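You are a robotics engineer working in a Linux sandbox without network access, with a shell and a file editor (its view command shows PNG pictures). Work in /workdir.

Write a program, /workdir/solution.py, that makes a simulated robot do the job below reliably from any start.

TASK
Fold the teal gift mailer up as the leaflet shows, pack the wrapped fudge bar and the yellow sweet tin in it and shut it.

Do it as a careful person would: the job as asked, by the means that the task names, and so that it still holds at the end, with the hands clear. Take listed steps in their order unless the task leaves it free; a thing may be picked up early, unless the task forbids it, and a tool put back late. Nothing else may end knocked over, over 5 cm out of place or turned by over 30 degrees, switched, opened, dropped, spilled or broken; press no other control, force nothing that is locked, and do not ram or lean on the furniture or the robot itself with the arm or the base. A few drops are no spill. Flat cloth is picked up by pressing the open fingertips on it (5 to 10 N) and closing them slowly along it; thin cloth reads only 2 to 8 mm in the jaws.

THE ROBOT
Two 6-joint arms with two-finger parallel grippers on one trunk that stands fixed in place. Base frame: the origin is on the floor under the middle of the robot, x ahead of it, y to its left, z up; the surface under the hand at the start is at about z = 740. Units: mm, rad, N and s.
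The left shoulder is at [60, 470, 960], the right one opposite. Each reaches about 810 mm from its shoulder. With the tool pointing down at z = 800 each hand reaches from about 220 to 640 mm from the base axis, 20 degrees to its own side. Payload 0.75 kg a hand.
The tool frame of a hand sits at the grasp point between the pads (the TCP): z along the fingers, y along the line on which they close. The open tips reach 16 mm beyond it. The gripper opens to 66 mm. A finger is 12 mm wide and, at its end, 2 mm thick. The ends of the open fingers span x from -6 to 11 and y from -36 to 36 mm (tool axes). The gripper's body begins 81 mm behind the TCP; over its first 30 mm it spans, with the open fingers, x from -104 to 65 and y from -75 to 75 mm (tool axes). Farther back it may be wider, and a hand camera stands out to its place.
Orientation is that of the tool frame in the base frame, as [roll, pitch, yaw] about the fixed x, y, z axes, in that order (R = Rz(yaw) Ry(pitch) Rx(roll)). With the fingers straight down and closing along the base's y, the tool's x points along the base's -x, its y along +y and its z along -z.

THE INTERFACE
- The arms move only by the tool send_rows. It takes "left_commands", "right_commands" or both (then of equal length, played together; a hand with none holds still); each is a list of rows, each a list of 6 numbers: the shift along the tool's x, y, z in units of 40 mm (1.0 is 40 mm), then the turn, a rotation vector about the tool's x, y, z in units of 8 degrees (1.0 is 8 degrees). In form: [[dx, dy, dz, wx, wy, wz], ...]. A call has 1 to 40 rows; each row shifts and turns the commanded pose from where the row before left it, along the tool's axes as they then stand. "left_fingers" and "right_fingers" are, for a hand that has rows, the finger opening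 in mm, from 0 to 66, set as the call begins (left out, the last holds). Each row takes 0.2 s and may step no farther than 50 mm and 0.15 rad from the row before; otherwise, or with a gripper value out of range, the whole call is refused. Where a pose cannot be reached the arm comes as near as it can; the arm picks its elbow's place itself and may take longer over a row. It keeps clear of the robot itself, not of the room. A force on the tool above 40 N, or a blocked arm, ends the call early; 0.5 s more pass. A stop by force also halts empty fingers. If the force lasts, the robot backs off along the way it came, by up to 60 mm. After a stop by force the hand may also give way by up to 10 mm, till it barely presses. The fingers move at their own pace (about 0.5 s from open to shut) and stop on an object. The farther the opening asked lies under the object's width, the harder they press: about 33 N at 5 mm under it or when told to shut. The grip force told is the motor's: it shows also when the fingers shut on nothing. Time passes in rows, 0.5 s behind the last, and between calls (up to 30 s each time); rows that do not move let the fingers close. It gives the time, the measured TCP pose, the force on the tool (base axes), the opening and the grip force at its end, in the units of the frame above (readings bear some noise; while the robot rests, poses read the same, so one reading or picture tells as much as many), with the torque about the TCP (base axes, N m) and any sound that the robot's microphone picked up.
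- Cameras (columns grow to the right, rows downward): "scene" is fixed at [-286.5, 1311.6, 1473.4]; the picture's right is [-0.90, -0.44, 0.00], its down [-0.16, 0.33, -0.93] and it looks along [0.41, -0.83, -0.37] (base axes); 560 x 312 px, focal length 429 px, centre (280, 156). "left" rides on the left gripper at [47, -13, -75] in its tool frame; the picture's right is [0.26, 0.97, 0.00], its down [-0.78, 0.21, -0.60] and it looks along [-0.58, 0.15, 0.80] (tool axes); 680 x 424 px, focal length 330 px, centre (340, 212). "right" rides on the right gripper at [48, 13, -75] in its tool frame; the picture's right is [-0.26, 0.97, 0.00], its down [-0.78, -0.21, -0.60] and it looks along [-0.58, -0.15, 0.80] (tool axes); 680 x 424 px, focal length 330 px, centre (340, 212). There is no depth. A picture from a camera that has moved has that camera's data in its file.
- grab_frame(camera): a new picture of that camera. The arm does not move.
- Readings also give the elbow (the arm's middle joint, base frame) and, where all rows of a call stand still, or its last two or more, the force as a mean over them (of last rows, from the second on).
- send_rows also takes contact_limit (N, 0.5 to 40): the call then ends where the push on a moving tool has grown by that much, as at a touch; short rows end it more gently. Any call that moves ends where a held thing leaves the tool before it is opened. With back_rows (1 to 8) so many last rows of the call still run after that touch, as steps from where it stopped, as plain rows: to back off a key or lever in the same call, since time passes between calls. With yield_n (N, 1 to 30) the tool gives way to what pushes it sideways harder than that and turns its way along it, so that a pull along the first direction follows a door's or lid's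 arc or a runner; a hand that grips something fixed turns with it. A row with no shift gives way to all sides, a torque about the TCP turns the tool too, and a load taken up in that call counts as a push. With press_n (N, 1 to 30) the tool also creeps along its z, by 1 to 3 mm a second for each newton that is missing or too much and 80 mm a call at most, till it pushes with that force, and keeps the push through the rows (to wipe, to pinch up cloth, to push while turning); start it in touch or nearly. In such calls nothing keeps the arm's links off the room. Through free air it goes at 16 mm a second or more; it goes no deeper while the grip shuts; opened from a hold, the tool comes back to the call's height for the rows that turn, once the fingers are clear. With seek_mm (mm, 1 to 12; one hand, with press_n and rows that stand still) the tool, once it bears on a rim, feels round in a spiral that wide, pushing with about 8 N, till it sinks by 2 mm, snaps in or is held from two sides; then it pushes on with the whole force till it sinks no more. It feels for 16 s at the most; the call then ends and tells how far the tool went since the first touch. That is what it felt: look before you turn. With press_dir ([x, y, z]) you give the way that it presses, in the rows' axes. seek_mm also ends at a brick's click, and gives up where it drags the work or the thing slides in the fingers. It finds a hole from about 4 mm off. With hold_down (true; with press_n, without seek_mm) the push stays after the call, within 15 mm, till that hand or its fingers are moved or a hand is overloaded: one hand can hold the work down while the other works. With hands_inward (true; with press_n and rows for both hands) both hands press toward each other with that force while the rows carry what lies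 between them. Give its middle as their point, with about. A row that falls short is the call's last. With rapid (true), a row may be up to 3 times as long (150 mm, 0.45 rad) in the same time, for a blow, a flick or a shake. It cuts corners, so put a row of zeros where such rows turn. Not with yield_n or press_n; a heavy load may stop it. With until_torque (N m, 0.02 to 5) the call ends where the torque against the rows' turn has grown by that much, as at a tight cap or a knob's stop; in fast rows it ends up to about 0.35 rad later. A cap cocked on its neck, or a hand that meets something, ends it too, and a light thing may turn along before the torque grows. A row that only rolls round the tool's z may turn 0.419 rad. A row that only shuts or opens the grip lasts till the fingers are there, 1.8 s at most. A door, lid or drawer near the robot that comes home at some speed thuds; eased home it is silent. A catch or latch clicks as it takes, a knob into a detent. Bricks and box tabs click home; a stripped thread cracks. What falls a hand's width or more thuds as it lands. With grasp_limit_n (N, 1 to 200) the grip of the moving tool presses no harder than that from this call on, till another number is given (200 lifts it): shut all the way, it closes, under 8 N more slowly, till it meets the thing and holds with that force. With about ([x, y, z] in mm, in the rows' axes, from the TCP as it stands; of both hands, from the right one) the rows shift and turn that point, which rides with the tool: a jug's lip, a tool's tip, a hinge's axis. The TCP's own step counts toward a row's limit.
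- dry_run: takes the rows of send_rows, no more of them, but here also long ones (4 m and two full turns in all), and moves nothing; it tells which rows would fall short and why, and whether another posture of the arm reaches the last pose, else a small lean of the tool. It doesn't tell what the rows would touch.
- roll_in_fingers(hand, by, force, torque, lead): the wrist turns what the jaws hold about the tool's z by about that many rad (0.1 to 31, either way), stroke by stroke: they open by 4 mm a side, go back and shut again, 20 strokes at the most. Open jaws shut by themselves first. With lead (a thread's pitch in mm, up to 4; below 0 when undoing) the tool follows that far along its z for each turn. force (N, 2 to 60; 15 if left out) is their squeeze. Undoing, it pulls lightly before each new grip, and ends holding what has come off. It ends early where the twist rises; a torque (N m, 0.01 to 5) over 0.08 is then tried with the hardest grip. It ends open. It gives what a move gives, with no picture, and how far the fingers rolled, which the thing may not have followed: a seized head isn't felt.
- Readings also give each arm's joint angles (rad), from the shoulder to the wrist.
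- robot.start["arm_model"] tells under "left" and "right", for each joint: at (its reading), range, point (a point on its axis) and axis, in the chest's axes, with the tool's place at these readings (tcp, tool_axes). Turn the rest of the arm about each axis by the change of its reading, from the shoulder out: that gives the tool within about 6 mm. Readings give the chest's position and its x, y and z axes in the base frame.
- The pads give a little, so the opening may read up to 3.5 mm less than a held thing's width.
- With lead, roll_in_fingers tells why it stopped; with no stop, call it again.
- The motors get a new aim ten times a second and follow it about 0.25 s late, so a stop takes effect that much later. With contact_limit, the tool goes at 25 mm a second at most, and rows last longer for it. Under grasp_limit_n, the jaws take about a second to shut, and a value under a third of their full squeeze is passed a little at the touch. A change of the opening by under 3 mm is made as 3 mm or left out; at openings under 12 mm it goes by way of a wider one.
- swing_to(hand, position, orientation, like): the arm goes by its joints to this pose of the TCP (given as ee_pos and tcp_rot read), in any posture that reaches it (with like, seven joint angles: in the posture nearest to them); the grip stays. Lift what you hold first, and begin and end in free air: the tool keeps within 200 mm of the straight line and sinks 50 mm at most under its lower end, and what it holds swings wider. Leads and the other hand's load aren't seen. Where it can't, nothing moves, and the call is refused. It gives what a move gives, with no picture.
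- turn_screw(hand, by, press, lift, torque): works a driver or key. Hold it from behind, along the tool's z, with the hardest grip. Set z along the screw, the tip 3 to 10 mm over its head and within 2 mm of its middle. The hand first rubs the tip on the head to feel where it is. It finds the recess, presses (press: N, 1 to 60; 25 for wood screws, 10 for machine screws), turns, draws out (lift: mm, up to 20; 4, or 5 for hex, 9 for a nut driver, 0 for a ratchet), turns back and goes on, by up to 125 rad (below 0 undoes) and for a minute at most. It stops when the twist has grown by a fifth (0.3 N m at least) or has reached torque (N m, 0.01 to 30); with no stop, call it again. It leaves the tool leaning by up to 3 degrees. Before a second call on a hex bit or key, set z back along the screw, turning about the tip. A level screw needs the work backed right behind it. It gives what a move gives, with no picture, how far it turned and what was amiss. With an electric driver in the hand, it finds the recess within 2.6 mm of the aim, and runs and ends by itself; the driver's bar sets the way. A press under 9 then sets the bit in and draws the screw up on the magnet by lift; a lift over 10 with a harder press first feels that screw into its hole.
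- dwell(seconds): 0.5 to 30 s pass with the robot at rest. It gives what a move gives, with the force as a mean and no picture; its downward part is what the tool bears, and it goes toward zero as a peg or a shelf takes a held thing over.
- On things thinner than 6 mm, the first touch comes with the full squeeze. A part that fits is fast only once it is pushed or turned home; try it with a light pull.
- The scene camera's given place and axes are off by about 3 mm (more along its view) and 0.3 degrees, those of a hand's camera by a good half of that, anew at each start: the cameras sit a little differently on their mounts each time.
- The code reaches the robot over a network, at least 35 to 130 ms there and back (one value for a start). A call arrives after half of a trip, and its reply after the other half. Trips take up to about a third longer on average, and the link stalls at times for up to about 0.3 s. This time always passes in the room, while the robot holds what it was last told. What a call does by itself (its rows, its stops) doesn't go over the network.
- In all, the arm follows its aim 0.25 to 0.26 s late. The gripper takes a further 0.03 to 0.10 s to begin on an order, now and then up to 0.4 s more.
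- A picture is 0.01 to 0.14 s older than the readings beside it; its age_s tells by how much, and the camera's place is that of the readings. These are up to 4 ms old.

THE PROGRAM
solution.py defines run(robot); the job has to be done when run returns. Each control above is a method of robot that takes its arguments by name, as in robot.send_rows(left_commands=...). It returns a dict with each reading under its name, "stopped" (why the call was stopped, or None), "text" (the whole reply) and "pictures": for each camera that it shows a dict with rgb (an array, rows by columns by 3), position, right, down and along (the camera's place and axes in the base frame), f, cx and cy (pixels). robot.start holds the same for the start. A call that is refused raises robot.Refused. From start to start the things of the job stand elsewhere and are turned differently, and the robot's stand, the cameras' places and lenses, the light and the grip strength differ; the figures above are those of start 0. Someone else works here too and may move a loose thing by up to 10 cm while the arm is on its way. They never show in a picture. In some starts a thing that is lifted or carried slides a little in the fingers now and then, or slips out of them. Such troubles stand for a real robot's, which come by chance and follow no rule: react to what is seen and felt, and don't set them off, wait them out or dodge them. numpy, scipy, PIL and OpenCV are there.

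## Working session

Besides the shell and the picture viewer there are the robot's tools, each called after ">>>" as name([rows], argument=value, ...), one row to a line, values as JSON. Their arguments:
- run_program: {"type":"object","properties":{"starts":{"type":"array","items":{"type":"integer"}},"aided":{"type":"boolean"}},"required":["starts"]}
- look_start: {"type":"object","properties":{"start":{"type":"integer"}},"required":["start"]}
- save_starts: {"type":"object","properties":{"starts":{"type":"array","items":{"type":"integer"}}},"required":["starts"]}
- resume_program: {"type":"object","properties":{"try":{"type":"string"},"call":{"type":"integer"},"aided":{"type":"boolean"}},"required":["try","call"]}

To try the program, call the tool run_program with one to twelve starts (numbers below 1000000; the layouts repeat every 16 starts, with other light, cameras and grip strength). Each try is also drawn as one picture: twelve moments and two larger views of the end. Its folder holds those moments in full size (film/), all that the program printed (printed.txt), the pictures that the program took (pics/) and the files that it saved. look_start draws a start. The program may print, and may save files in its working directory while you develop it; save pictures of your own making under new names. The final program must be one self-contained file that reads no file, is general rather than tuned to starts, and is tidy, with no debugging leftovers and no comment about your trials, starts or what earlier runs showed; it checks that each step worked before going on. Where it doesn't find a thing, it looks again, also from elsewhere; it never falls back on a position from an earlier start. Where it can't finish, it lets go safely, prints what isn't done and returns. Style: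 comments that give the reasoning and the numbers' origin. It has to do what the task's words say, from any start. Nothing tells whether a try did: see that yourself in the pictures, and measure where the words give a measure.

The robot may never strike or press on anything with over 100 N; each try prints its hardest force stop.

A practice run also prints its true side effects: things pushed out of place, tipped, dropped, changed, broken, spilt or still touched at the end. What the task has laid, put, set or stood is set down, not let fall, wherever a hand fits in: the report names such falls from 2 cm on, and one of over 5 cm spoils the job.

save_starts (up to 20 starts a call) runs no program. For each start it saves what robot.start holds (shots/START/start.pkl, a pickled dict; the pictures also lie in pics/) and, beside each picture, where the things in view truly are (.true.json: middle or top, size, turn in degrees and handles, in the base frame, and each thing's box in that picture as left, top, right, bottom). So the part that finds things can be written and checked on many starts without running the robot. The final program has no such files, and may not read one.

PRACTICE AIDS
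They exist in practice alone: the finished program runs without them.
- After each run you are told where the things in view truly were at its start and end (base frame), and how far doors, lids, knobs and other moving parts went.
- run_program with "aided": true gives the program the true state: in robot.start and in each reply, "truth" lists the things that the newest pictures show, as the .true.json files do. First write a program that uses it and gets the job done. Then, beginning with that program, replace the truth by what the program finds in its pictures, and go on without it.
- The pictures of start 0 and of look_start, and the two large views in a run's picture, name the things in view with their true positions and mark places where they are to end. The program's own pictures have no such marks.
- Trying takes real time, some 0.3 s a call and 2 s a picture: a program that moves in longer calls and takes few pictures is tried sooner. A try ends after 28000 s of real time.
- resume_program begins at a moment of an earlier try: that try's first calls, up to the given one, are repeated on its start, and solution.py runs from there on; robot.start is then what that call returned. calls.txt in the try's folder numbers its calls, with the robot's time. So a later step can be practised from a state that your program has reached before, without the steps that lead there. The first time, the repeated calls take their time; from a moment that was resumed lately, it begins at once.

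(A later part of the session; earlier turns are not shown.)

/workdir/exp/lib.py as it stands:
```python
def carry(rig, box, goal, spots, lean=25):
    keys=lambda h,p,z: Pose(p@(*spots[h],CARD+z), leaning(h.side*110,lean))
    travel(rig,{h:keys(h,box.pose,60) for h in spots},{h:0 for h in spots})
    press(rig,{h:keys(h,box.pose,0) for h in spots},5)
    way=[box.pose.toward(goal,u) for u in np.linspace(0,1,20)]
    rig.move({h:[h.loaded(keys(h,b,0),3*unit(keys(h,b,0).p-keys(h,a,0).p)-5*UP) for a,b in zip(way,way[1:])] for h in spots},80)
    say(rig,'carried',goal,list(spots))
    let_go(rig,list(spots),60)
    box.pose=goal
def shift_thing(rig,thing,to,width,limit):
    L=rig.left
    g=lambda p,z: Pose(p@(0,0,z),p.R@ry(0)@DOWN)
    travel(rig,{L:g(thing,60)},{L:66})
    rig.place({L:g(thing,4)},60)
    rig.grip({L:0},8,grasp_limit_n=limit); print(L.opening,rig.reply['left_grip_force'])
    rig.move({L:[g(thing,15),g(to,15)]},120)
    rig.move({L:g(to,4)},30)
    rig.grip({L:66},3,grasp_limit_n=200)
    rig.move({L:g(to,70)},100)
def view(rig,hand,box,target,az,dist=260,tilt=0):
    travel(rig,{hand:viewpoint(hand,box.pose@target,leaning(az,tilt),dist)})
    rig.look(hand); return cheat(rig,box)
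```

```bash
cd /workdir; wc -l src/*.py exp/lib.py tools/*.py; cat m.sh; cat src/a_base.py src/b_motion.py
```

```text
   144 src/a_base.py
   222 src/b_motion.py
   220 src/c_blank.py
   106 src/d_survey.py
   132 src/dev.py
    64 src/e_model.py
   112 src/f_route.py
   299 src/g_work.py
   140 src/h_close.py
    22 exp/lib.py
    15 tools/c1.py
    20 tools/c2.py
    42 tools/c3.py
    40 tools/c4.py
    14 tools/c5.py
    20 tools/c6.py
     9 tools/c7.py
    37 tools/clash.py
    23 tools/f1.py
    31 tools/f2.py
    36 tools/f3.py
    19 tools/f4.py
    22 tools/f5.py
    79 tools/fit0.py
    19 tools/geo.py
    19 tools/k1.py
    44 tools/kin.py
    10 tools/ld.py
     8 tools/lg.py
     9 tools/lq.py
    91 tools/mock.py
    15 tools/mont.py
    24 tools/s1.py
    12 tools/t1.py
    12 tools/t2.py
    10 tools/tab.py
     9 tools/tab2.py
  2150 total
#!/bin/bash
cd /workdir; ./build.py "$@" && python3 tools/mock.py ${ST:-13} 2>&1 | grep -a -o '!!.*\|.*Err.*\|.*Fail.*\|mock.*\|  File.*' | cut -c1-250 | awk '{k=$0; sub(/call [0-9]+/,"",k); if(k!=p) print; p=k}' | tail -30
import re

import cv2
import numpy as np
from scipy import ndimage as ndi
from scipy.optimize import least_squares
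from scipy.spatial.transform import Rotation

TABLE = 740.0                        # height of the work top, from the task sheet
UP = np.array([0.0, 0.0, 1.0])
DOWN = np.diag([-1.0, 1.0, -1.0])    # fingers straight down, closing along the base's y
TIP = np.array([3.3, 0.0, 16.0])     # middle of the two fingertip edges in the tool frame
JOINTS = [0, 1, 3, 4, 5, 6]          # the third of the seven readings is a dummy


class Failed(Exception):
    """A step that could not be brought to its end."""


def vec(*a):
    return np.array(a, float)


def unit(v):
    return np.asarray(v, float) / np.linalg.norm(v)


def rot(w):
    """Rotation matrix of a rotation vector."""
    t = np.sqrt(w[0] * w[0] + w[1] * w[1] + w[2] * w[2])
    if t < 1e-12:
        return np.eye(3)
    x, y, z = w[0] / t, w[1] / t, w[2] / t
    k = np.array([[0, -z, y], [z, 0, -x], [-y, x, 0]])
    return np.eye(3) + np.sin(t) * k + (1 - np.cos(t)) * k @ k


def rotvec(m):
    return Rotation.from_matrix(m).as_rotvec()


def rx(deg):
    return rot((np.radians(deg), 0, 0))


def ry(deg):
    return rot((0, np.radians(deg), 0))


def rz(deg):
    return rot((0, 0, np.radians(deg)))


def sind(deg):
    return np.sin(np.radians(deg))


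def cosd(deg):
    return np.cos(np.radians(deg))


class Pose:
    """A rigid frame: origin p and axes R (columns)."""

    def __init__(self, p, R):
        self.p, self.R = np.array(p, float), np.array(R, float)

    def __matmul__(self, other):
        if isinstance(other, Pose):
            return Pose(self.R @ other.p + self.p, self.R @ other.R)
        return np.asarray(other, float) @ self.R.T + self.p

    def inv(self):
        return Pose(-self.R.T @ self.p, self.R.T)

    def moved(self, d):
        return Pose(self.p + d, self.R)

    def toward(self, other, u):
        return Pose(self.p + (other.p - self.p) * u, self.R @ rot(rotvec(self.R.T @ other.R) * u))

    def gap(self, other):
        """Distance in mm and angle in rad to another pose."""
        return np.linalg.norm(other.p - self.p), np.linalg.norm(rotvec(self.R.T @ other.R))

    def yaw(self):
        return np.degrees(np.arctan2(self.R[1, 0], self.R[0, 0]))


def flat(x, y, yaw):
    """A frame that lies on the work top."""
    return Pose((x, y, TABLE), rz(yaw))


class Chain:
    """Kinematics of one arm, from robot.start["arm_model"]."""

    def __init__(self, start, name):
        m = start["arm_model"][name]
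        chest = Pose(start["chest position"], np.array(start["chest axes"]).T)
        self.at = np.array(m["at"])[JOINTS]
        self.range = np.array(m["range"])[JOINTS]
        self.point = chest @ np.array(m["point"])[JOINTS]
        self.axis = np.array([unit(chest.R @ a) for a in np.array(m["axis"])[JOINTS]])
        axes = Rotation.from_matrix(np.array(m["tool_axes"]).T).as_matrix()
        self.tool = chest @ Pose(m["tcp"], axes)

    def links(self, q):
        """Tool pose, and a point on and the direction of each joint's axis."""
        R, t, points, axes = np.eye(3), np.zeros(3), [], []
        for point, axis, turn in zip(self.point, self.axis, q - self.at):
            points.append(R @ point + t)
            axes.append(R @ axis)
            step = rot(axis * turn)
            t = R @ (point - step @ point) + t
            R = R @ step
        return Pose(t, R) @ self.tool, np.array(points), np.array(axes)

    def fk(self, q):
        return self.links(q)[0]

    def ik(self, goal, q):
        """Joint angles nearest to q for a tool pose, and what is left of the error (mm)."""
        q = np.array(q, float)
        for _ in range(40):
            tool, points, axes = self.links(q)
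            err = np.r_[goal.p - tool.p, 200 * rotvec(goal.R @ tool.R.T)]
            if np.linalg.norm(err) < 0.05:
                break
            jac = np.vstack([np.cross(axes, tool.p - points).T, 200 * axes.T])
            step = np.linalg.solve(jac.T @ jac + 25 * np.eye(6), jac.T @ err)
            q = np.clip(q + step * min(1, 0.3 / np.abs(step).max()), *self.range.T)
        return q, np.linalg.norm(err)

    def gravity(self, q):
        """Rough gravity torque at each joint (N m); link masses typical of such an arm."""
        tool, pts, axes = self.links(q)
        mass = vec(0.8, 0.35, 0.4, 0.2, 0.7)
        middle = np.vstack([(pts[1:5] + pts[2:6]) / 2, tool @ (-8, 0, -95)])
        out = np.zeros(6)
        for j in range(1, 6):
            lever = (mass[j - 1:, None] * (middle[j - 1:] - pts[j])).sum(0) / 1000
            out[j] = np.cross(lever, -9.81 * UP) @ axes[j]
        return out


# ---------------------------------------------------------------- moving the arms

STIFFNESS = vec(90, 265, 240, 40, 95, 20)     # N m/rad of each joint: reported torque over its lag


class Hand:
    """One arm: its calibration, its commanded pose and its soft joints.

    All poses outside this class are true poses of the fingertips' middle (TIP).
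    """

    def __init__(self, start, name):
        self.name, self.side = name, 1 if name == "left" else -1
        self.chain = Chain(start, name)
        self.zero = np.zeros(6)              # true joint angle minus its reading
        self.shift = np.zeros(3)             # error of the arm's foot
        self.q = self.chain.at.copy()
        self.read(start)
        self.command = self.reading
        pic = start["pictures"][name]
        self.mount0 = self.reading.inv() @ camera_pose(pic)
        self.mount = self.mount0             # camera in the tool frame
        # A joint rests short of its command by sag + friction, both growing with its
        # load (rad, and rad per N m); starting values, refined in learn().
        self.sag, self.sag_load = np.zeros(6), vec(0, -2.3, -3.0, -8.0, -4.0, 0) / 1000
        self.friction = vec(5.0, 3.0, 2.0, 3.0, 2.0, 5.0) / 1000
        self.friction_load = vec(0, 1.2, 1.4, 0, 0, 0) / 1000
        self.way = np.zeros(6)               # the side of its friction each joint stands on
        self.aim = self.q.copy()             # the joint readings last aimed at
        self.holds = None                    # its unloaded pose while it grips the mailer

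    def read(self, reply):
        n = self.name
        self.reading = Pose(reply[n + "_ee_pos"], Rotation.from_euler("xyz", reply[n + "_tcp_rot"]).as_matrix())
        self.q = self.chain.ik(self.reading, np.array(reply[n + "_joint angles"])[JOINTS])[0]
        self.opening = reply[n + "_opening"]
        self.force = np.array(reply[n + "_ft_force"])

    def tool(self, q=None):
        return self.chain.fk((self.q if q is None else q) + self.zero).moved(self.shift)

    def tip(self, q=None):
        tool = self.tool(q)
        return Pose(tool @ TIP, tool.R)

    def goal(self):
        return self.tip(self.aim)

    def camera(self, q=None):
        return self.tool(q) @ self.mount

    def joints_for(self, tip, near):
        q, err = self.chain.ik(Pose(tip @ -TIP - self.shift, tip.R), near + self.zero)
        return q - self.zero, err

    def solve(self, tip):
        """Joint readings for a pose, in the usual posture: elbow up, wrist bent downward."""
        wrist = tip @ (0, 0, -216) - self.chain.point[1]
        waist = -self.side * np.arctan2(wrist[1], wrist[0])
        seed = vec(waist, 0.4, 1.2, 0, 1.5, 0)
        start = self.chain.fk(seed)
        roll = (start.R.T @ tip.R)[:2, 0]
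        seed[5] = np.arctan2(roll[1], roll[0]) * np.sign(start.R[:, 2] @ self.chain.links(seed)[2][5])
        q, err = self.joints_for(tip, seed)
        if abs(q[5]) > 3:                    # at the end of the roll: the other way round
            q, err = min((q, err), self.joints_for(tip, q * (1, 1, 1, 1, 1, -1)), key=lambda found: found[1])
        return q, err

    def arc(self, tip, lowest=0):
        """Poses on the way to tip that turn each joint evenly, kept above a height."""
        q, err = self.solve(tip)
        if err > 3:
            raise Failed("the %s hand cannot reach %s" % (self.name, np.round(tip.p)))
        count = int(np.abs(q - self.aim).max() / 0.08) + 2
        poses = [self.tip(self.aim + (q - self.aim) * u) for u in np.linspace(0, 1, count)[1:-1]]
        return [p.moved(UP * max(0, lowest - p.p[2])) for p in poses] + [tip]

    def loaded(self, tip, force, point=None):
        """Where to send the fingertips so that, held up at tip, they push with this force (at a point)."""
        q = self.joints_for(tip, self.aim)[0]
        _, points, axes = self.chain.links(q + self.zero)
        return self.tip(q + np.cross(axes, (tip.p if point is None else point) - self.shift - points) @ force / 1000 / STIFFNESS)

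    def lag(self, q, way):
        load = self.chain.gravity(q)
        return self.sag + self.sag_load * load + way * (self.friction + self.friction_load * np.abs(load))

    def rows(self, path):
        """Rows that take the fingertips through a list of poses, leading each joint by its lag."""
        qs, q = [], self.aim
        for pose in path:
            q, err = self.joints_for(pose, q)
            if err > 3:
                raise Failed("the %s hand cannot reach %s" % (self.name, np.round(pose.p)))
            qs.append(q)
        rows, last = [], self.aim
        for q in qs:
            # the lead changes sides over 2 mrad of travel, so that a resting joint is not shaken
            self.way = np.clip(self.way + (q - last) / 0.001, -1, 1)
            last = q
            target = self.chain.fk(q + self.lag(q, self.way))
            step = self.command.inv() @ target
            turn = rotvec(step.R)
            scale = min(1, 48 / max(np.linalg.norm(step.p), 1e-6), 0.145 / max(np.linalg.norm(turn), 1e-6))
            rows.append([float(v) for v in np.r_[step.p / 40, turn / np.radians(8)] * scale])
            self.command = self.command @ Pose(step.p * scale, rot(turn * scale))
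        self.aim = last
        return rows

    def learn(self, gain=0.8):
        """After a move through free air, what is left of the error is sag."""
        if np.abs(self.aim - self.q).max() < 0.15 and np.linalg.norm(self.force) < 18:
            self.sag += gain * np.clip(self.aim - self.q, -0.02, 0.02)

    def error(self):
        return self.tip().p - self.goal().p


def camera_pose(pic):
    axes = np.array([pic["right"], pic["down"], pic["along"]]).T
    return Pose(pic["position"], Rotation.from_matrix(axes).as_matrix())


def efforts(hand, keys):
    """Running length of a list of key poses, in mm; a radian of the tool or of a joint counts as 250."""
    q, out = hand.aim, [0.0]
    for a, b in zip(keys, keys[1:]):
        new = hand.joints_for(b, q)[0]
        shift, turn = a.gap(b)
        out.append(out[-1] + max(shift, 250 * turn, 250 * np.abs(new - q).max(), 1e-3))
        q = new
    return np.array(out)


def sample(keys, effort, count):
    """count poses along a list of key poses, evenly spaced in effort, without the first."""
    out = []
    for e in np.linspace(0, effort[-1], count + 1)[1:]:
        i = min(np.searchsorted(effort, e), len(keys) - 1)
        out.append(keys[i - 1].toward(keys[i], (e - effort[i - 1]) / (effort[i] - effort[i - 1])))
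    return out


class Rig:
    """Both arms and the cameras."""

    def __init__(self, robot):
        self.robot = robot
        self.left, self.right = Hand(robot.start, "left"), Hand(robot.start, "right")
        self.hands = (self.left, self.right)
        self.reply = robot.start
        self.box = None                      # the mailer, as last seen or folded

    def other(self, hand):
        return self.left if hand is self.right else self.right

    def take(self, reply):
        self.reply = reply
        for hand in self.hands:
            hand.read(reply)
        return reply

    def move(self, paths, speed=150, fingers=None, free=False, rest=0, **options):
        """Take hands along their key poses ({hand: [pose, ...]}), together, at speed mm/s.

        With free, the hands touch nothing, so what they lag by is learned as sag.
        Returns False if a force ended the move early.
        """
        keys = {h: [h.goal()] + ([p] if isinstance(p, Pose) else list(p)) for h, p in paths.items()}
        effort = {h: efforts(h, ks) for h, ks in keys.items()}
        count = int(np.ceil(max(e[-1] for e in effort.values()) / (0.2 * min(speed, 170))))
        poses = {h: sample(ks, effort[h], count) + [ks[-1]] * rest for h, ks in keys.items()}
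        left, slips = count + rest, 0
        while left > 0:
            args = {h.name + "_commands": h.rows(p[-left:][:40]) for h, p in poses.items()}
            args.update({h.name + "_fingers": float(w) for h, w in (fingers or {}).items()})
            stop = self.take(self.robot.send_rows(**args, **options))["stopped"]
            if not stop:
                left -= 40
                continue
            # After any stop the robot takes the measured poses of both hands as their commands.
            for hand in self.hands:
                poses.setdefault(hand, [hand.goal()] * left)
                hand.command, hand.aim, hand.way = hand.reading, hand.q.copy(), np.zeros(6)
            slips += 1
            if "left the tool" not in stop or slips > 3:      # card sliding out of half-shut jaws is no reason to halt
                return False
            left = max(left - int(re.search(r"\d+", stop).group()) + 1, 1)
        for hand in paths:
            if free is True or (free and hand in free):
                hand.learn()
        return True

    def place(self, paths, speed=150, fingers=None, within=1.2):
        """Move through free air and end within so many mm of the goal."""
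        sag = {h: h.sag.copy() for h in paths}
        done = self.move(paths, speed, fingers, free=True, rest=1)
        for _ in range(3):
            off = {h: np.linalg.norm(h.error()) for h in paths if np.linalg.norm(h.error()) > within}
            if not off or not done:
                break
            goals = {h: h.goal() for h in off}
            for hand in off:
                hand.aim = hand.q.copy()
            # a hand that gets no nearer is not sagging: it is held up by something
            done = self.move(goals, 40, free=True) and all(np.linalg.norm(h.error()) < max(5, 0.7 * off[h]) for h in off)
        if not done:
            for hand in paths:
                hand.sag = sag[hand]
            raise Failed("a hand was held up on its way")

    def grip(self, fingers, rows=4, **options):
        self.move({h: h.goal() for h in fingers}, fingers=fingers, rest=rows - 1, **options)

    def look(self, hand):
        """A picture from a hand's camera, with the joint readings it was taken at."""
        pic = dict(self.robot.grab_frame(camera=hand.name)["pictures"][hand.name])
        reading = camera_pose(pic) @ hand.mount0.inv()
        pic.update(hand=hand, q=hand.chain.ik(reading, hand.q)[0], opening=hand.opening)
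        return pic
```

```bash
cd /workdir; cat src/e_model.py src/f_route.py src/dev.py
```

```text
# ---------------------------------------------------------------- the mailer as hinged panels

WALL, SIDE, EAR = 53.5, 88.3, 85.0       # creases of front and back wall (x), side walls and ears (y)
HEIGHT = 60.7                            # from the floor's crease to the next one


def make_panels():
    """name: (parent, a point of the crease, the direction away from it, outline), all on the flat blank."""
    def whole(half):
        return half + [(x, -y) for x, y in half[::-1]]

    panels = {
        "floor": (None, (0, 0), (1, 0), whole([(WALL, SIDE), (-WALL, SIDE)])),
        "front": ("floor", (-WALL, 0), (-1, 0), whole([(-WALL, EAR), (-114.2, EAR), (-114.2, 10), (-107, 7), (-104, 1)])),
        "back": ("floor", (WALL, 0), (1, 0), whole([(114.2, EAR), (WALL, EAR)])),
        "lid": ("back", (114.2, 0), (1, 0), whole([(217.7, 76.7), (114.2, 76.7)])),
        "tuck": ("lid", (217.7, 0), (1, 0), whole([(272, 50), (270.3, 58), (265.6, 65.1), (258.4, 69.8), (250, 71.5), (217.7, 71.5)])),
    }
    ear = [(56.5, EAR), (112, EAR), (111, 109), (97.5, 133), (60, 133), (56.5, 129)]
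    sides = {
        "outer": ("floor", SIDE, [(-54.3, SIDE), (54.3, SIDE), (54.3, 149.3), (-54.3, 149.3)]),
        "top": ("outer", 149.3, [(-50.3, 149.3), (50.3, 149.3), (50.3, 156.1), (-50.3, 156.1)]),
        "inner": ("top", 156.1, [(-50.3, 156.1), (50.3, 156.1), (48, 215), (-48, 215)]),
        "front ear": ("front", EAR, [(-x, y) for x, y in ear]),
        "back ear": ("back", EAR, ear),
        "wing": ("lid", 76.7, [(117.5, 76.7), (211.5, 76.7), (194, 128), (161.5, 128), (150, 120.5), (140, 113),
                               (130, 103), (122, 91), (118, 80)]),
    }
    for side in (1, -1):
        for name, (parent, crease, outline) in sides.items():
            panels[name, side] = (parent if parent in panels else (parent, side), (0, side * crease), (0, side),
                                  [(x, side * y) for x, y in outline])
    return {name: (parent, vec(*point, CARD / 2), vec(*out, 0), np.array([(x, y, CARD / 2) for x, y in outline]))
            for name, (parent, point, out, outline) in panels.items()}


PANELS = make_panels()


class Mailer:
    """Where the mailer stands, and how far each panel is folded up from its parent (degrees)."""

    def __init__(self, pose, angles=None):
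        self.pose = pose
        self.angles = {name: 0.0 for name in PANELS if name != "floor"}
        self.angles.update(angles or {})

    def folded(self, angles):
        return Mailer(self.pose, {**self.angles, **angles})

    def frame(self, name):
        """The pose that takes a panel's points on the flat blank to where they are now."""
        parent, crease, out, _ = PANELS[name]
        if parent is None:
            return self.pose
        turn = rot(np.cross(out, UP) * np.radians(self.angles[name]))
        return self.frame(parent) @ Pose(crease - turn @ crease, turn)

    def on(self, name, radius, along=0.0, off=0.0):
        """A point of a panel: so far from its crease, along the crease's x or y, and off its outer face."""
        _, crease, out, _ = PANELS[name]
        return self.frame(name) @ (crease + out * radius + np.abs(np.cross(out, UP)) * along - UP * (off + CARD / 2))


# ---------------------------------------------------------------- ways through free air

def block(x, y, z, pose=Pose((0, 0, 0), np.eye(3))):
    """An obstacle: its inverse frame and its lower and upper corner."""
    return (pose.inv(), *np.array([x, y, z], float).T)


FAR = 2000
ROOM = [block((-FAR, FAR), (-FAR, FAR), (0, TABLE + 20)),               # the work top with what lies flat on it
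        block((-FAR, 180), (-FAR, FAR), (0, 850)),                      # the robot's platform and its safety margin
        block((745, FAR), (-FAR, FAR), (0, FAR)),                       # the wall
        block((680, FAR), (225, FAR), (0, 885)),                        # the window sill
        block((0, FAR), (-FAR, -305), (-FAR, 340), Pose((400, 0, TABLE), ry(31)))]     # the leaflet's corner
LEVER = vec(450, 500, 400, 150, 220, 100)      # mm that the hand sweeps for a radian of each joint


def balls(hand, q, opening):
    """Centres and radii of balls that cover a hand and its arm, from the task sheet's measures."""
    tool, joints, _ = hand.chain.links(q + hand.zero)
    parts = [(2, sign * (opening / 2 + y), z, r) for sign in (1, -1)
             for y, z, r in ((1, 11, 6), (4, 0, 8), (8, -16, 13), (12, -36, 19), (16, -60, 26))]
    parts += [(-4, y, -96, 29) for y in (-56, -28, 0, 28, 56)]
    parts += [(0, 0, -145, 40), (0, 0, -200, 40), (-81, 0, -110, 36), (-45, 0, -120, 22), (53, -13 * hand.side, -86, 20)]
    parts = np.array(parts, float)
    arm = np.vstack([np.linspace(joints[4], joints[2], 7)[1:], np.linspace(joints[2], joints[1], 5)[1:-1]])
    return np.vstack([tool @ parts[:, :3], arm]) + hand.shift, np.r_[parts[:, 3], [35] * len(arm)]


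def obstacles(box):
    """The room and the mailer's panels, as arrays for clearance()."""
    blocks = list(ROOM)
    for name in PANELS if box else ():
        outline = PANELS[name][3]
        blocks.append((box.frame(name).inv(), outline.min(0), outline.max(0)))
    return [np.array(column) for column in zip(*((b.R, b.p, lo, hi) for b, lo, hi in blocks))]


def clearance(own, blocks, other):
    """The least distance of an arm's balls from the blocks and from the other arm's balls."""
    centres, radii = own
    R, p, lo, hi = blocks
    local = R @ centres.T + p[..., None]
    outside = np.maximum(lo[..., None] - local, local - hi[..., None])
    distance = np.linalg.norm(np.maximum(outside, 0), axis=1) + np.minimum(outside.max(1), 0)
    between = np.linalg.norm(centres[:, None] - other[0], axis=2) - other[1] - 10
    return min((distance - radii).min(), (between.min(1) - radii).min())


def route(rig, hand, tip, opening, margin=25):
    """Key poses to tip that keep a margin from everything: a random tree search in joint space."""
    goal, err = hand.solve(tip)
    if err > 3:
        raise Failed("the %s hand cannot reach %s" % (hand.name, np.round(tip.p)))
    other = rig.other(hand)
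    blocks, other = obstacles(rig.box), balls(other, other.aim, other.opening)
    ends = np.array([hand.aim, goal])
    room = np.array([clearance(balls(hand, q, opening), blocks, other) for q in ends])

    def length(d):
        return np.linalg.norm(d * LEVER, axis=-1)

    def linked(a, b):
        for u in random.permutation(np.linspace(0, 1, int(length(b - a) / 15) + 2)[1:]):
            q = a + (b - a) * u
            # close to its ends the way may be as tight as they are
            if clearance(balls(hand, q, opening), blocks, other) < min(margin, *(room - 2 + 0.12 * length(ends - q))):
                return False
        return True

    def nearest(tree, q):
        return tree[int(np.argmin(length(np.array([way[-1] for way in tree]) - q)))]

    random = np.random.default_rng(0)
    trees, found = [[[q]] for q in ends], linked(*ends) and list(ends)
    for i in range(0 if found else 3000):
        q = ends[0] + (ends[1] - ends[0]) * random.uniform(-0.1, 1.1) + random.normal(size=6) * vec(.4, .35, .45, .4, .4, .5)
        q = np.clip(q, *hand.chain.range.T)
        q[[2, 4]] = np.maximum(q[[2, 4]], 0.35)           # off the stretched elbow and the straight wrist
        way = nearest(trees[i % 2], q)
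        q = way[-1] + (q - way[-1]) * min(1, random.uniform(30, 200) / length(q - way[-1]))
        if linked(way[-1], q):
            trees[i % 2].append(way + [q])
            rest = nearest(trees[1 - i % 2], q)
            if linked(q, rest[-1]):
                found = (way + [q] + rest[::-1])[::1 - 2 * (i % 2)]
                break
    if not found:
        raise Failed("no free way for the %s hand" % hand.name)
    poses = []
    while len(found) > 1:
        last = next(k for k in range(len(found) - 1, 0, -1) if k == 1 or linked(found[0], found[k]))
        count = int(np.abs(found[last] - found[0]).max() / 0.08) + 2
        poses += [hand.tip(q) for q in np.linspace(found[0], found[last], count)[1:]]
        found = found[last:]
    return poses[:-1] + [tip]


def travel(rig, poses, fingers=None):
    """Through free air to {hand: pose}, one hand after the other."""
    fingers = fingers or {}

    def room_at_goal(hand):
        other = rig.other(hand)
        return clearance(balls(hand, hand.solve(poses[hand])[0], 66), obstacles(None), balls(other, other.aim, 66))

    for hand in sorted(poses, key=lambda h: room_at_goal(h) < 25):
        opening = {hand: fingers[hand]} if hand in fingers else {}
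        way = route(rig, hand, poses[hand], max([hand.opening, *opening.values()]))
        if not rig.move({hand: way}, 170, opening, free=True, rest=1):
            raise Failed("the %s hand met something on its way" % hand.name)


# ======== development harness
import pickle, copy, os
MOCK = False
np.set_printoptions(suppress=True, linewidth=200, precision=1)
SHORT = {'front wall':'FW','back wall':'BW','lid':'LID','tuck flap':'TF','outer wall':'O','wall top':'T','inner wall':'I','front ear':'FE','back ear':'BE','lid wing':'W'}
ORDER = 'FW BW LID TF lO lT lI lFE lBE lW rO rT rI rFE rBE rW'.split()
class Spy:
    """counts calls, keeps the state after each for resuming, logs the truth"""
    def __init__(s, robot, n=0):
        s.robot, s.start, s.Refused, s.n, s.states, s.rig, s.truth, s.log, s.pics = robot, robot.start, robot.Refused, n, {}, None, robot.start.get('truth'), [], []
    def __getattr__(s, name):
        f = getattr(s.robot, name)
        def call(**k):
            r = f(**k); s.n += 1
            if r.get('truth'): s.truth = r['truth']
            if r.get('stopped'): print('   STOP', s.n, r['stopped'][:150])
            for line in r['text'].splitlines():
                if any(w in line for w in ('sound', 'heard', 'short', 'click', 'thud', 'micro')): print('   ', s.n, line[:200])
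            s.log.append((s.n, name, dict({a: b for a, b in r.items() if a not in ('pictures', 'text')}, cmd={h.name: (h.command.p, h.command.R, h.aim.copy(), h.way.copy(), h.sag.copy()) for h in s.rig.hands})))
            if name == 'grab_frame': s.pics.append((s.n, k['camera'], {a: b for a, b in r['pictures'][k['camera']].items()}, s.truth))
            return r
        return call
def angles(truth):
    out = {}
    for t in truth or []:
        if 'now' in t:
            n = t['name'].replace('teal gift mailer ', ''); p = ''
            if n.startswith(('left', 'right')): p, n = n[0], n.split(' ', 1)[1]
            out[p + SHORT[n]] = t['now']
    return out
def true_box(truth):
    m = [t for t in truth or [] if t['name'] == 'teal gift mailer']
    return m[0] if m else None
def say(rig, tag='', box=None, hands=()):
    s = rig.robot; a = angles(s.truth); m = true_box(s.truth)
    line = '%d %s' % (s.n, tag)
    for h in hands: line += ' %s%s e%s' % (h.name[0], (box.inv() @ h.tip().p).round().astype(int), (box.R.T @ h.error()).round().astype(int))
    seen = s.__dict__.setdefault('seen', {}); new = [k for k in ORDER if k in a and abs(a[k] - seen.get(k, 0)) > 1]; seen.update({k: a[k] for k in new})
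    line += ' | ' + ' '.join('%s %.0f' % (k, a[k]) for k in new)
    if m: line += ' | %d,%d,%d' % (m['centre'][0], m['centre'][1], m['yaw'] + 90) + (' tilt %s' % m['tilt'] if m['tilt'] else '')
    print(line)
KEYS = {'FW':'front','BW':'back','LID':'lid','TF':'tuck'}
for _p,_s in (('l',1),('r',-1)):
    for _k,_n in (('O','outer'),('T','top'),('I','inner'),('FE','front ear'),('BE','back ear'),('W','wing')): KEYS[_p+_k]=(_n,_s)
ALONG = {'front ear':-84,'back ear':84,'wing':166}
def short(n):
    n = n.replace('teal gift mailer ', ''); p = ''
    if n.startswith(('left', 'right')): p, n = n[0], n.split(' ', 1)[1]
    return p + SHORT[n]
def true_mailer(truth, last):
    """the true mailer in the true base frame"""
    m = last.folded({KEYS[k]: v for k, v in angles(truth).items()}); m.pose = flat(0,0,0); A=[];B=[]
    known = {KEYS[k] for k in angles(truth)} | {'floor'}
    for t in truth:
        if t['name']=='teal gift mailer': A.append((0,0)); B.append(t['centre'][:2]); yaw=t['yaw']+90
        elif 'pivot' in t:
            n=KEYS[short(t['name'])]; p=PANELS[n][0]; ok=True
            while p: ok&=p in known; p=PANELS[p][0]
            if ok: A.append(m.on(n,0,ALONG.get(n[0],0),-CARD/2)[:2]); B.append(t['pivot'][:2])
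    if len(A)<3: return None
    A,B=np.array(A,float),np.array(B,float); a,b=A-A.mean(0),B-B.mean(0)
    yaw=np.degrees(np.arctan2((a[:,0]*b[:,1]-a[:,1]*b[:,0]).sum(),(a*b).sum()))
    m.pose=flat(*(B.mean(0)-rz(yaw)[:2,:2]@A.mean(0)),yaw); return m
def gauge(rig, pose):
    rig.right.gauge = pose @ true_mailer(rig.robot.truth, Mailer(pose)).pose.inv() if not MOCK else None
def cheat(rig, box):
    rig.box = box
    if MOCK: return box
    m = true_mailer(rig.robot.truth, box)
    if m is None: print('no truth'); return box
    m.pose = rig.right.gauge @ m.pose; rig.box = m; return m
def true_thing(rig, word):
    if MOCK: return flat(*({'fudge':(255,295,-90),'tin':(335,310,-90)} if STATE else {'fudge':(305,221,-18),'tin':(497,180,-5)})[word])
    for log in rig.robot.log[::-1]+[(0,0,rig.robot.start)]:
        for t in log[2].get('truth') or []:
            if word in t['name']: return rig.right.gauge @ flat(*t['centre'][:2], t['yaw'])
def mark(rig, name, **extra):
    s = rig.robot
    s.states[name] = copy.deepcopy(dict(n=s.n, hands=[{k: (dict(v.__dict__) if isinstance(v, (Pose, Chain)) else v) for k, v in h.__dict__.items()} for h in rig.hands], extra=extra))
    print('mark', name, s.n)
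def plain(x):
    if isinstance(x, Pose): return {'__pose__': (x.p, x.R)}
    if isinstance(x, Hand): return x.name
    if isinstance(x, Mailer): return {'__mailer__': (plain(x.pose), x.angles)}
    if isinstance(x, dict): return {k: plain(v) for k, v in x.items()}
    if isinstance(x, (list, tuple)): return type(x)(plain(v) for v in x)
    return x
def unplain(x):
    if isinstance(x, dict) and '__mailer__' in x: return Mailer(unplain(x['__mailer__'][0]), x['__mailer__'][1])
    if isinstance(x, dict): return Pose(*x['__pose__']) if '__pose__' in x else {k: unplain(v) for k, v in x.items()}
    if isinstance(x, (list, tuple)): return type(x)(unplain(v) for v in x)
    return x
def restore(robot, st):
    rig = Rig.__new__(Rig); rig.robot = Spy(robot, st['n']); hs = []
    for d in st['hands']:
        h = Hand.__new__(Hand)
        for k, v in d.items():
            if k == 'chain': c = Chain.__new__(Chain); c.__dict__.update(v); v = c
            elif isinstance(v, dict) and set(v) == {'p', 'R'}: v = Pose(v['p'], v['R'])
            setattr(h, k, v)
        hs.append(h)
    rig.left, rig.right = rig.hands = tuple(hs); rig.reply = robot.start; rig.box = st['extra'].get('box')
    return rig, st['extra']
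def run(robot):
    import traceback, base64
    if STATE: rig, extra = restore(robot, unplain(pickle.loads(base64.b64decode(STATE))))
    else: rig, extra = Rig(Spy(robot)), {}
    rig.robot.rig = rig
    try: experiment(rig, **extra)
    except Exception: print(traceback.format_exc()[-900:])
    pickle.dump(plain(rig.robot.states), open('states.pkl', 'wb'))
    pickle.dump((rig.robot.log, rig.robot.pics), open('log.pkl', 'wb'))
def dwell(rig, s):
    if not MOCK: rig.take(rig.robot.dwell(seconds=s))
def things(rig, box):
    if MOCK: return
    for t in rig.robot.truth or []:
        if 'fudge' in t['name'] or 'tin' in t['name']:
            p = box.pose.inv() @ rig.right.gauge @ Pose(t['centre'], rz(t['yaw'])); print('     ', t['name'][-3:], p.p.round(), round(p.yaw()), t.get('tilt'))
def pretend(rig, box, angles):
    box = cheat(rig, box)
    if MOCK: rig.box = box = box.folded(angles)
    return box
def hand_over(rig, hand, box, goal):
    other = rig.other(hand)
    if other.holds: drop_front(rig, other)
    travel(rig, {other: parked(other)}); box = cheat(rig, box)
    take_front(rig, hand, box)
    if goal: carry_box(rig, hand, box, goal)
    return cheat(rig, box)
```

```bash
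cd /workdir; cat src/h_close.py; cat exp/e21.py
```

```text
# ---------------------------------------------------------------- packing and shutting

def across(hand, box, pitch, tilt):
    """Tool axes with the jaws across the lid's crease, pitched to the front and tilted to the hand's own side."""
    return box.pose.R @ ry(-pitch) @ rz(90 * hand.side) @ DOWN @ ry(tilt)


def from_side(hand, box, name, radius, along, tilt=90, off=-CARD / 2):
    """Fingers astride the lid or the tuck flap, reaching in from the hand's side."""
    pitch = box.angles["back"] - 90 + box.angles["lid"] + (box.angles["tuck"] if name == "tuck" else 0)
    return Pose(box.on(name, radius, hand.side * along, off), across(hand, box, pitch, tilt))


def backed(pose, distance):
    return pose.moved(-pose.R[:, 2] * distance)


def open_lid(rig, hand, box, goal=-65):
    def pose(angle):
        return from_side(hand, box.folded({"lid": angle}), "lid", 80, 62, 75)

    travel(rig, {hand: backed(pose(0), 85)}, {hand: 50})
    rig.move({hand: pose(0)}, 100, free=True)
    rig.move({hand: [pose(a) for a in steps(0, goal)]}, 80, {hand: 10}, rest=1)
    say(rig, 'bent', box.pose, rig.hands)
    rest = pose(0.6 * goal + 4)
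    rig.move({hand: [pose(a) for a in steps(goal, 0.6 * goal + 4)] + [backed(rest, 85)]}, 90, {hand: 50})
    say(rig, 'off', box.pose, rig.hands)


def pack(rig, hand, box, thing, width, limit, edge, y, lean, gap):
    grip = Pose((0, 0, 6), DOWN)
    travel(rig, {hand: (thing @ grip).moved(UP * 60)}, {hand: 66})
    rig.place({hand: thing @ grip}, 60)
    rig.grip({hand: 0}, 8, grasp_limit_n=limit); print(hand.opening)
    goal = box.pose @ Pose((edge, y, CARD + gap), ry(-lean)) @ Pose((np.sign(lean) * width / 2, 0, 0), rz(-90)) @ grip
    rig.move({hand: hand.goal().moved(UP * 30)}, 80)
    travel(rig, {hand: goal.moved(UP * 100 - box.pose.R[:, 0] * 15)})
    rig.place({hand: [goal.moved(UP * 70), goal.moved(UP * 60)]}, 80)
    rig.move({hand: goal}, 50, rest=1)
    say(rig, 'in', box.pose, [hand]); things(rig, box)
    loose = goal.moved(-box.pose.R[:, 0] * np.sign(lean) * 2)
    rig.move({hand: loose}, 20, {hand: width + 8}, rest=2, grasp_limit_n=200)
    rig.move({hand: [loose.moved(UP * 30 - box.pose.R[:, 0] * lean / 4), loose.moved(UP * 100 - box.pose.R[:, 0] * 15)]}, 60)
    say(rig, 'out', box.pose, [hand]); things(rig, box)


def fold_tuck(rig, hand, box, goal=145):
    def pose(tuck):
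        return from_side(hand, box.folded({"tuck": tuck}), "tuck", 36, 52, 78)

    tuck = box.angles["tuck"]
    travel(rig, {hand: backed(pose(tuck), 95)}, {hand: 50})
    rig.place({hand: pose(tuck)}, 100, within=2)
    rig.grip({hand: 0}, 3)
    say(rig, 'pinched', box.pose, [hand]); print(hand.opening)
    keys = [tuck, 50, 90, 120, goal]
    for a, b in zip(keys, keys[1:]):
        rig.move({hand: [pose(k) for k in steps(a, b)]}, 100)
        say(rig, str(b), box.pose, [hand])
    rest = 0.6 * goal - 4
    rig.move({hand: [pose(a) for a in steps(goal, rest)]}, 120)
    rig.move({hand: [pose(rest), backed(pose(rest), 95)]}, 80, {hand: 30})
    say(rig, 'off', box.pose, [hand])


def at_wing(hand, box, out, ahead=34.4):
    """Open jaws at the lid's side edge, the front fingertip so far outside the wing's crease and ahead of the lid."""
    return from_side(hand, box, "lid", 58, 76.7 + out, 75, 33 - ahead)


def take_lid(rig, hand, box):
    travel(rig, {hand: at_wing(hand, box, 68)}, {hand: 66})
    rig.place({hand: at_wing(hand, box, -25)}, 100, within=2)
    rig.grip({hand: 0}, 4)
    say(rig, 'lid held', box.pose, [hand]); print(hand.opening)
    rig.move({hand: [at_wing(hand, box.folded({"lid": a}), -25) for a in steps(box.angles["lid"], 2)]}, 60, rest=1)
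    box.angles["lid"] = 2
    say(rig, 'upright', box.pose, [hand])


def drop_lid(rig, hands, box):
    rig.grip({h: 66 for h in hands}, 2)
    rig.move({h: at_wing(h, box, 68) for h in hands}, 100)
    say(rig, 'dropped', box.pose, hands)


def fold_wing(rig, hand, box, opening=0):
    travel(rig, {hand: at_wing(hand, box, 68, -22)}, {hand: 66})
    rig.place({hand: at_wing(hand, box, 36, -22)}, 80, within=2)
    for a, b in (-15, 30), (30, 60), (60, 95), (95, 125):
        rig.move({hand: [at_wing(hand, box, 39 * cosd(t), 39 * sind(t) + 3) for t in steps(a, b)]}, 60)
        say(rig, str(b), box.pose, [hand])
    rig.move({hand: at_wing(hand, box, -25)}, 30, {hand: opening}, rest=4)
    say(rig, 'pinched', box.pose, [hand]); print(hand.opening)


def shut(rig, hand, box):
    holder = rig.other(hand)

    def axes(lid, pitch):
        return across(hand, box, pitch, np.interp(lid, (0, 55), (40, 0))) @ rz(180)

    def astride(lid, tuck, on_tuck=33, on_lid=38):
        m = box.folded({"lid": lid, "tuck": tuck})
        front, back = m.on("tuck", on_tuck, hand.side * 15), m.on("lid", 103.5 - on_lid, hand.side * 15)
        span = box.pose.R.T @ (back - front)
        return Pose((front + back) / 2, axes(lid, np.degrees(np.arctan2(span[2], span[0])))), np.linalg.norm(span)

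    def on_lid(lid, radius, pitch):
        return finger_at(box.folded({"lid": lid}).on("lid", radius, hand.side * 15), axes(lid, pitch), hand.side, 66)

    hold = Pose(box.pose @ (0, holder.side * 86, 67), across(holder, box, 0, 55))
    lid = box.angles["lid"]
    keys = [(lid - 8, 90, -40), (0, 88, -38), (17, 82, -35), (35, 66, -18)]
    travel(rig, {holder: hold.moved(UP * 40), hand: backed(on_lid(*keys[0]), 70)}, {holder: 0, hand: 66})
    press(rig, {holder: hold}, 16)
    rig.place({hand: on_lid(*keys[0])}, 80, within=2)
    for a, b in zip(keys, keys[1:]):
        rig.move({hand: [on_lid(*k) for k in np.linspace(a, b, 4)]}, 50)
        say(rig, str(b), box.pose, [hand])
    pose, opening = astride(37, 114)
    rig.move({hand: pose}, 60, {hand: opening}, rest=2)
    say(rig, 'astride', box.pose, [hand]); print(opening, hand.opening)
    for a, b in (37, 55), (55, 63), (63, 72):
        rig.move({hand: [astride(t, 114)[0] for t in steps(a, b)]}, 50, rest=1)
        say(rig, str(b), box.pose, [hand])
    rig.move({hand: on_lid(73, 66, 25)}, 50, {hand: 66})
    say(rig, 'opened', box.pose, [hand])
    for a, b in ((73, 66, 25), (82, 66, 10)), ((82, 66, 10), (90, 66, -5)):
        rig.move({hand: [on_lid(*k) for k in np.linspace(a, b, 4)]}, 50, rest=1)
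        say(rig, str(b), box.pose, [hand])
    rig.move({hand: hand.loaded(on_lid(91, 66, -5), -UP * 10)}, 30, rest=2)
    say(rig, 'pressed', box.pose, [hand])
    let_go(rig, [hand], 70)
    say(rig, 'off', box.pose, [hand])
    let_go(rig, [holder], 70)
    say(rig, 'shut', box.pose, [hand])
def experiment(rig,box):
    L,R=rig.hands
    lock_side(rig,L,box)
    box=pretend(rig,box,{('outer',1):90,('top',1):90,('inner',1):90})
    press_top(rig,L,box)
    mark(rig,'walls',box=box)
    if not MOCK and box.angles['top',1]<74: return
    travel(rig,{L:Pose((330,300,900),across(L,box,0,45))}); carry_box(rig,R,box,flat(368,95,-6)); box=cheat(rig,box)
    open_lid(rig,L,box)
    box=pretend(rig,box,{'lid':-28})
    drop_front(rig,R); travel(rig,{R:parked(R)})
    travel(rig,{L:overlook(L,vec(300,290,TABLE),300)}); rig.look(L)
    mark(rig,'open',box=box)
    tin,fudge=true_thing(rig,'tin'),true_thing(rig,'fudge')
    box=cheat(rig,box)
    pack(rig,L,box,tin,46,15,4,-30,20,1)
    box=cheat(rig,box)
    pack(rig,L,box,fudge,36,3,-4,20,-9,4)
    box=cheat(rig,box)
    rig.look(L)
    mark(rig,'packed',box=box)
    take_lid(rig,R,box)
    box=cheat(rig,box)
    fold_tuck(rig,L,box)
    box=pretend(rig,box,{'tuck':83})
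    mark(rig,'tuck',box=box)
    fold_wing(rig,L,box)
    drop_lid(rig,[R],box)
    box=pretend(rig,box,{('wing',1):170})
    mark(rig,'wing',box=box)
    fold_wing(rig,R,box,0)
    drop_lid(rig,[L,R],box)
    box=pretend(rig,box,{('wing',1):92,('wing',-1):92})
    mark(rig,'wings',box=box)
    shut(rig,L,box)
    dwell(rig,10); say(rig,'end')
```

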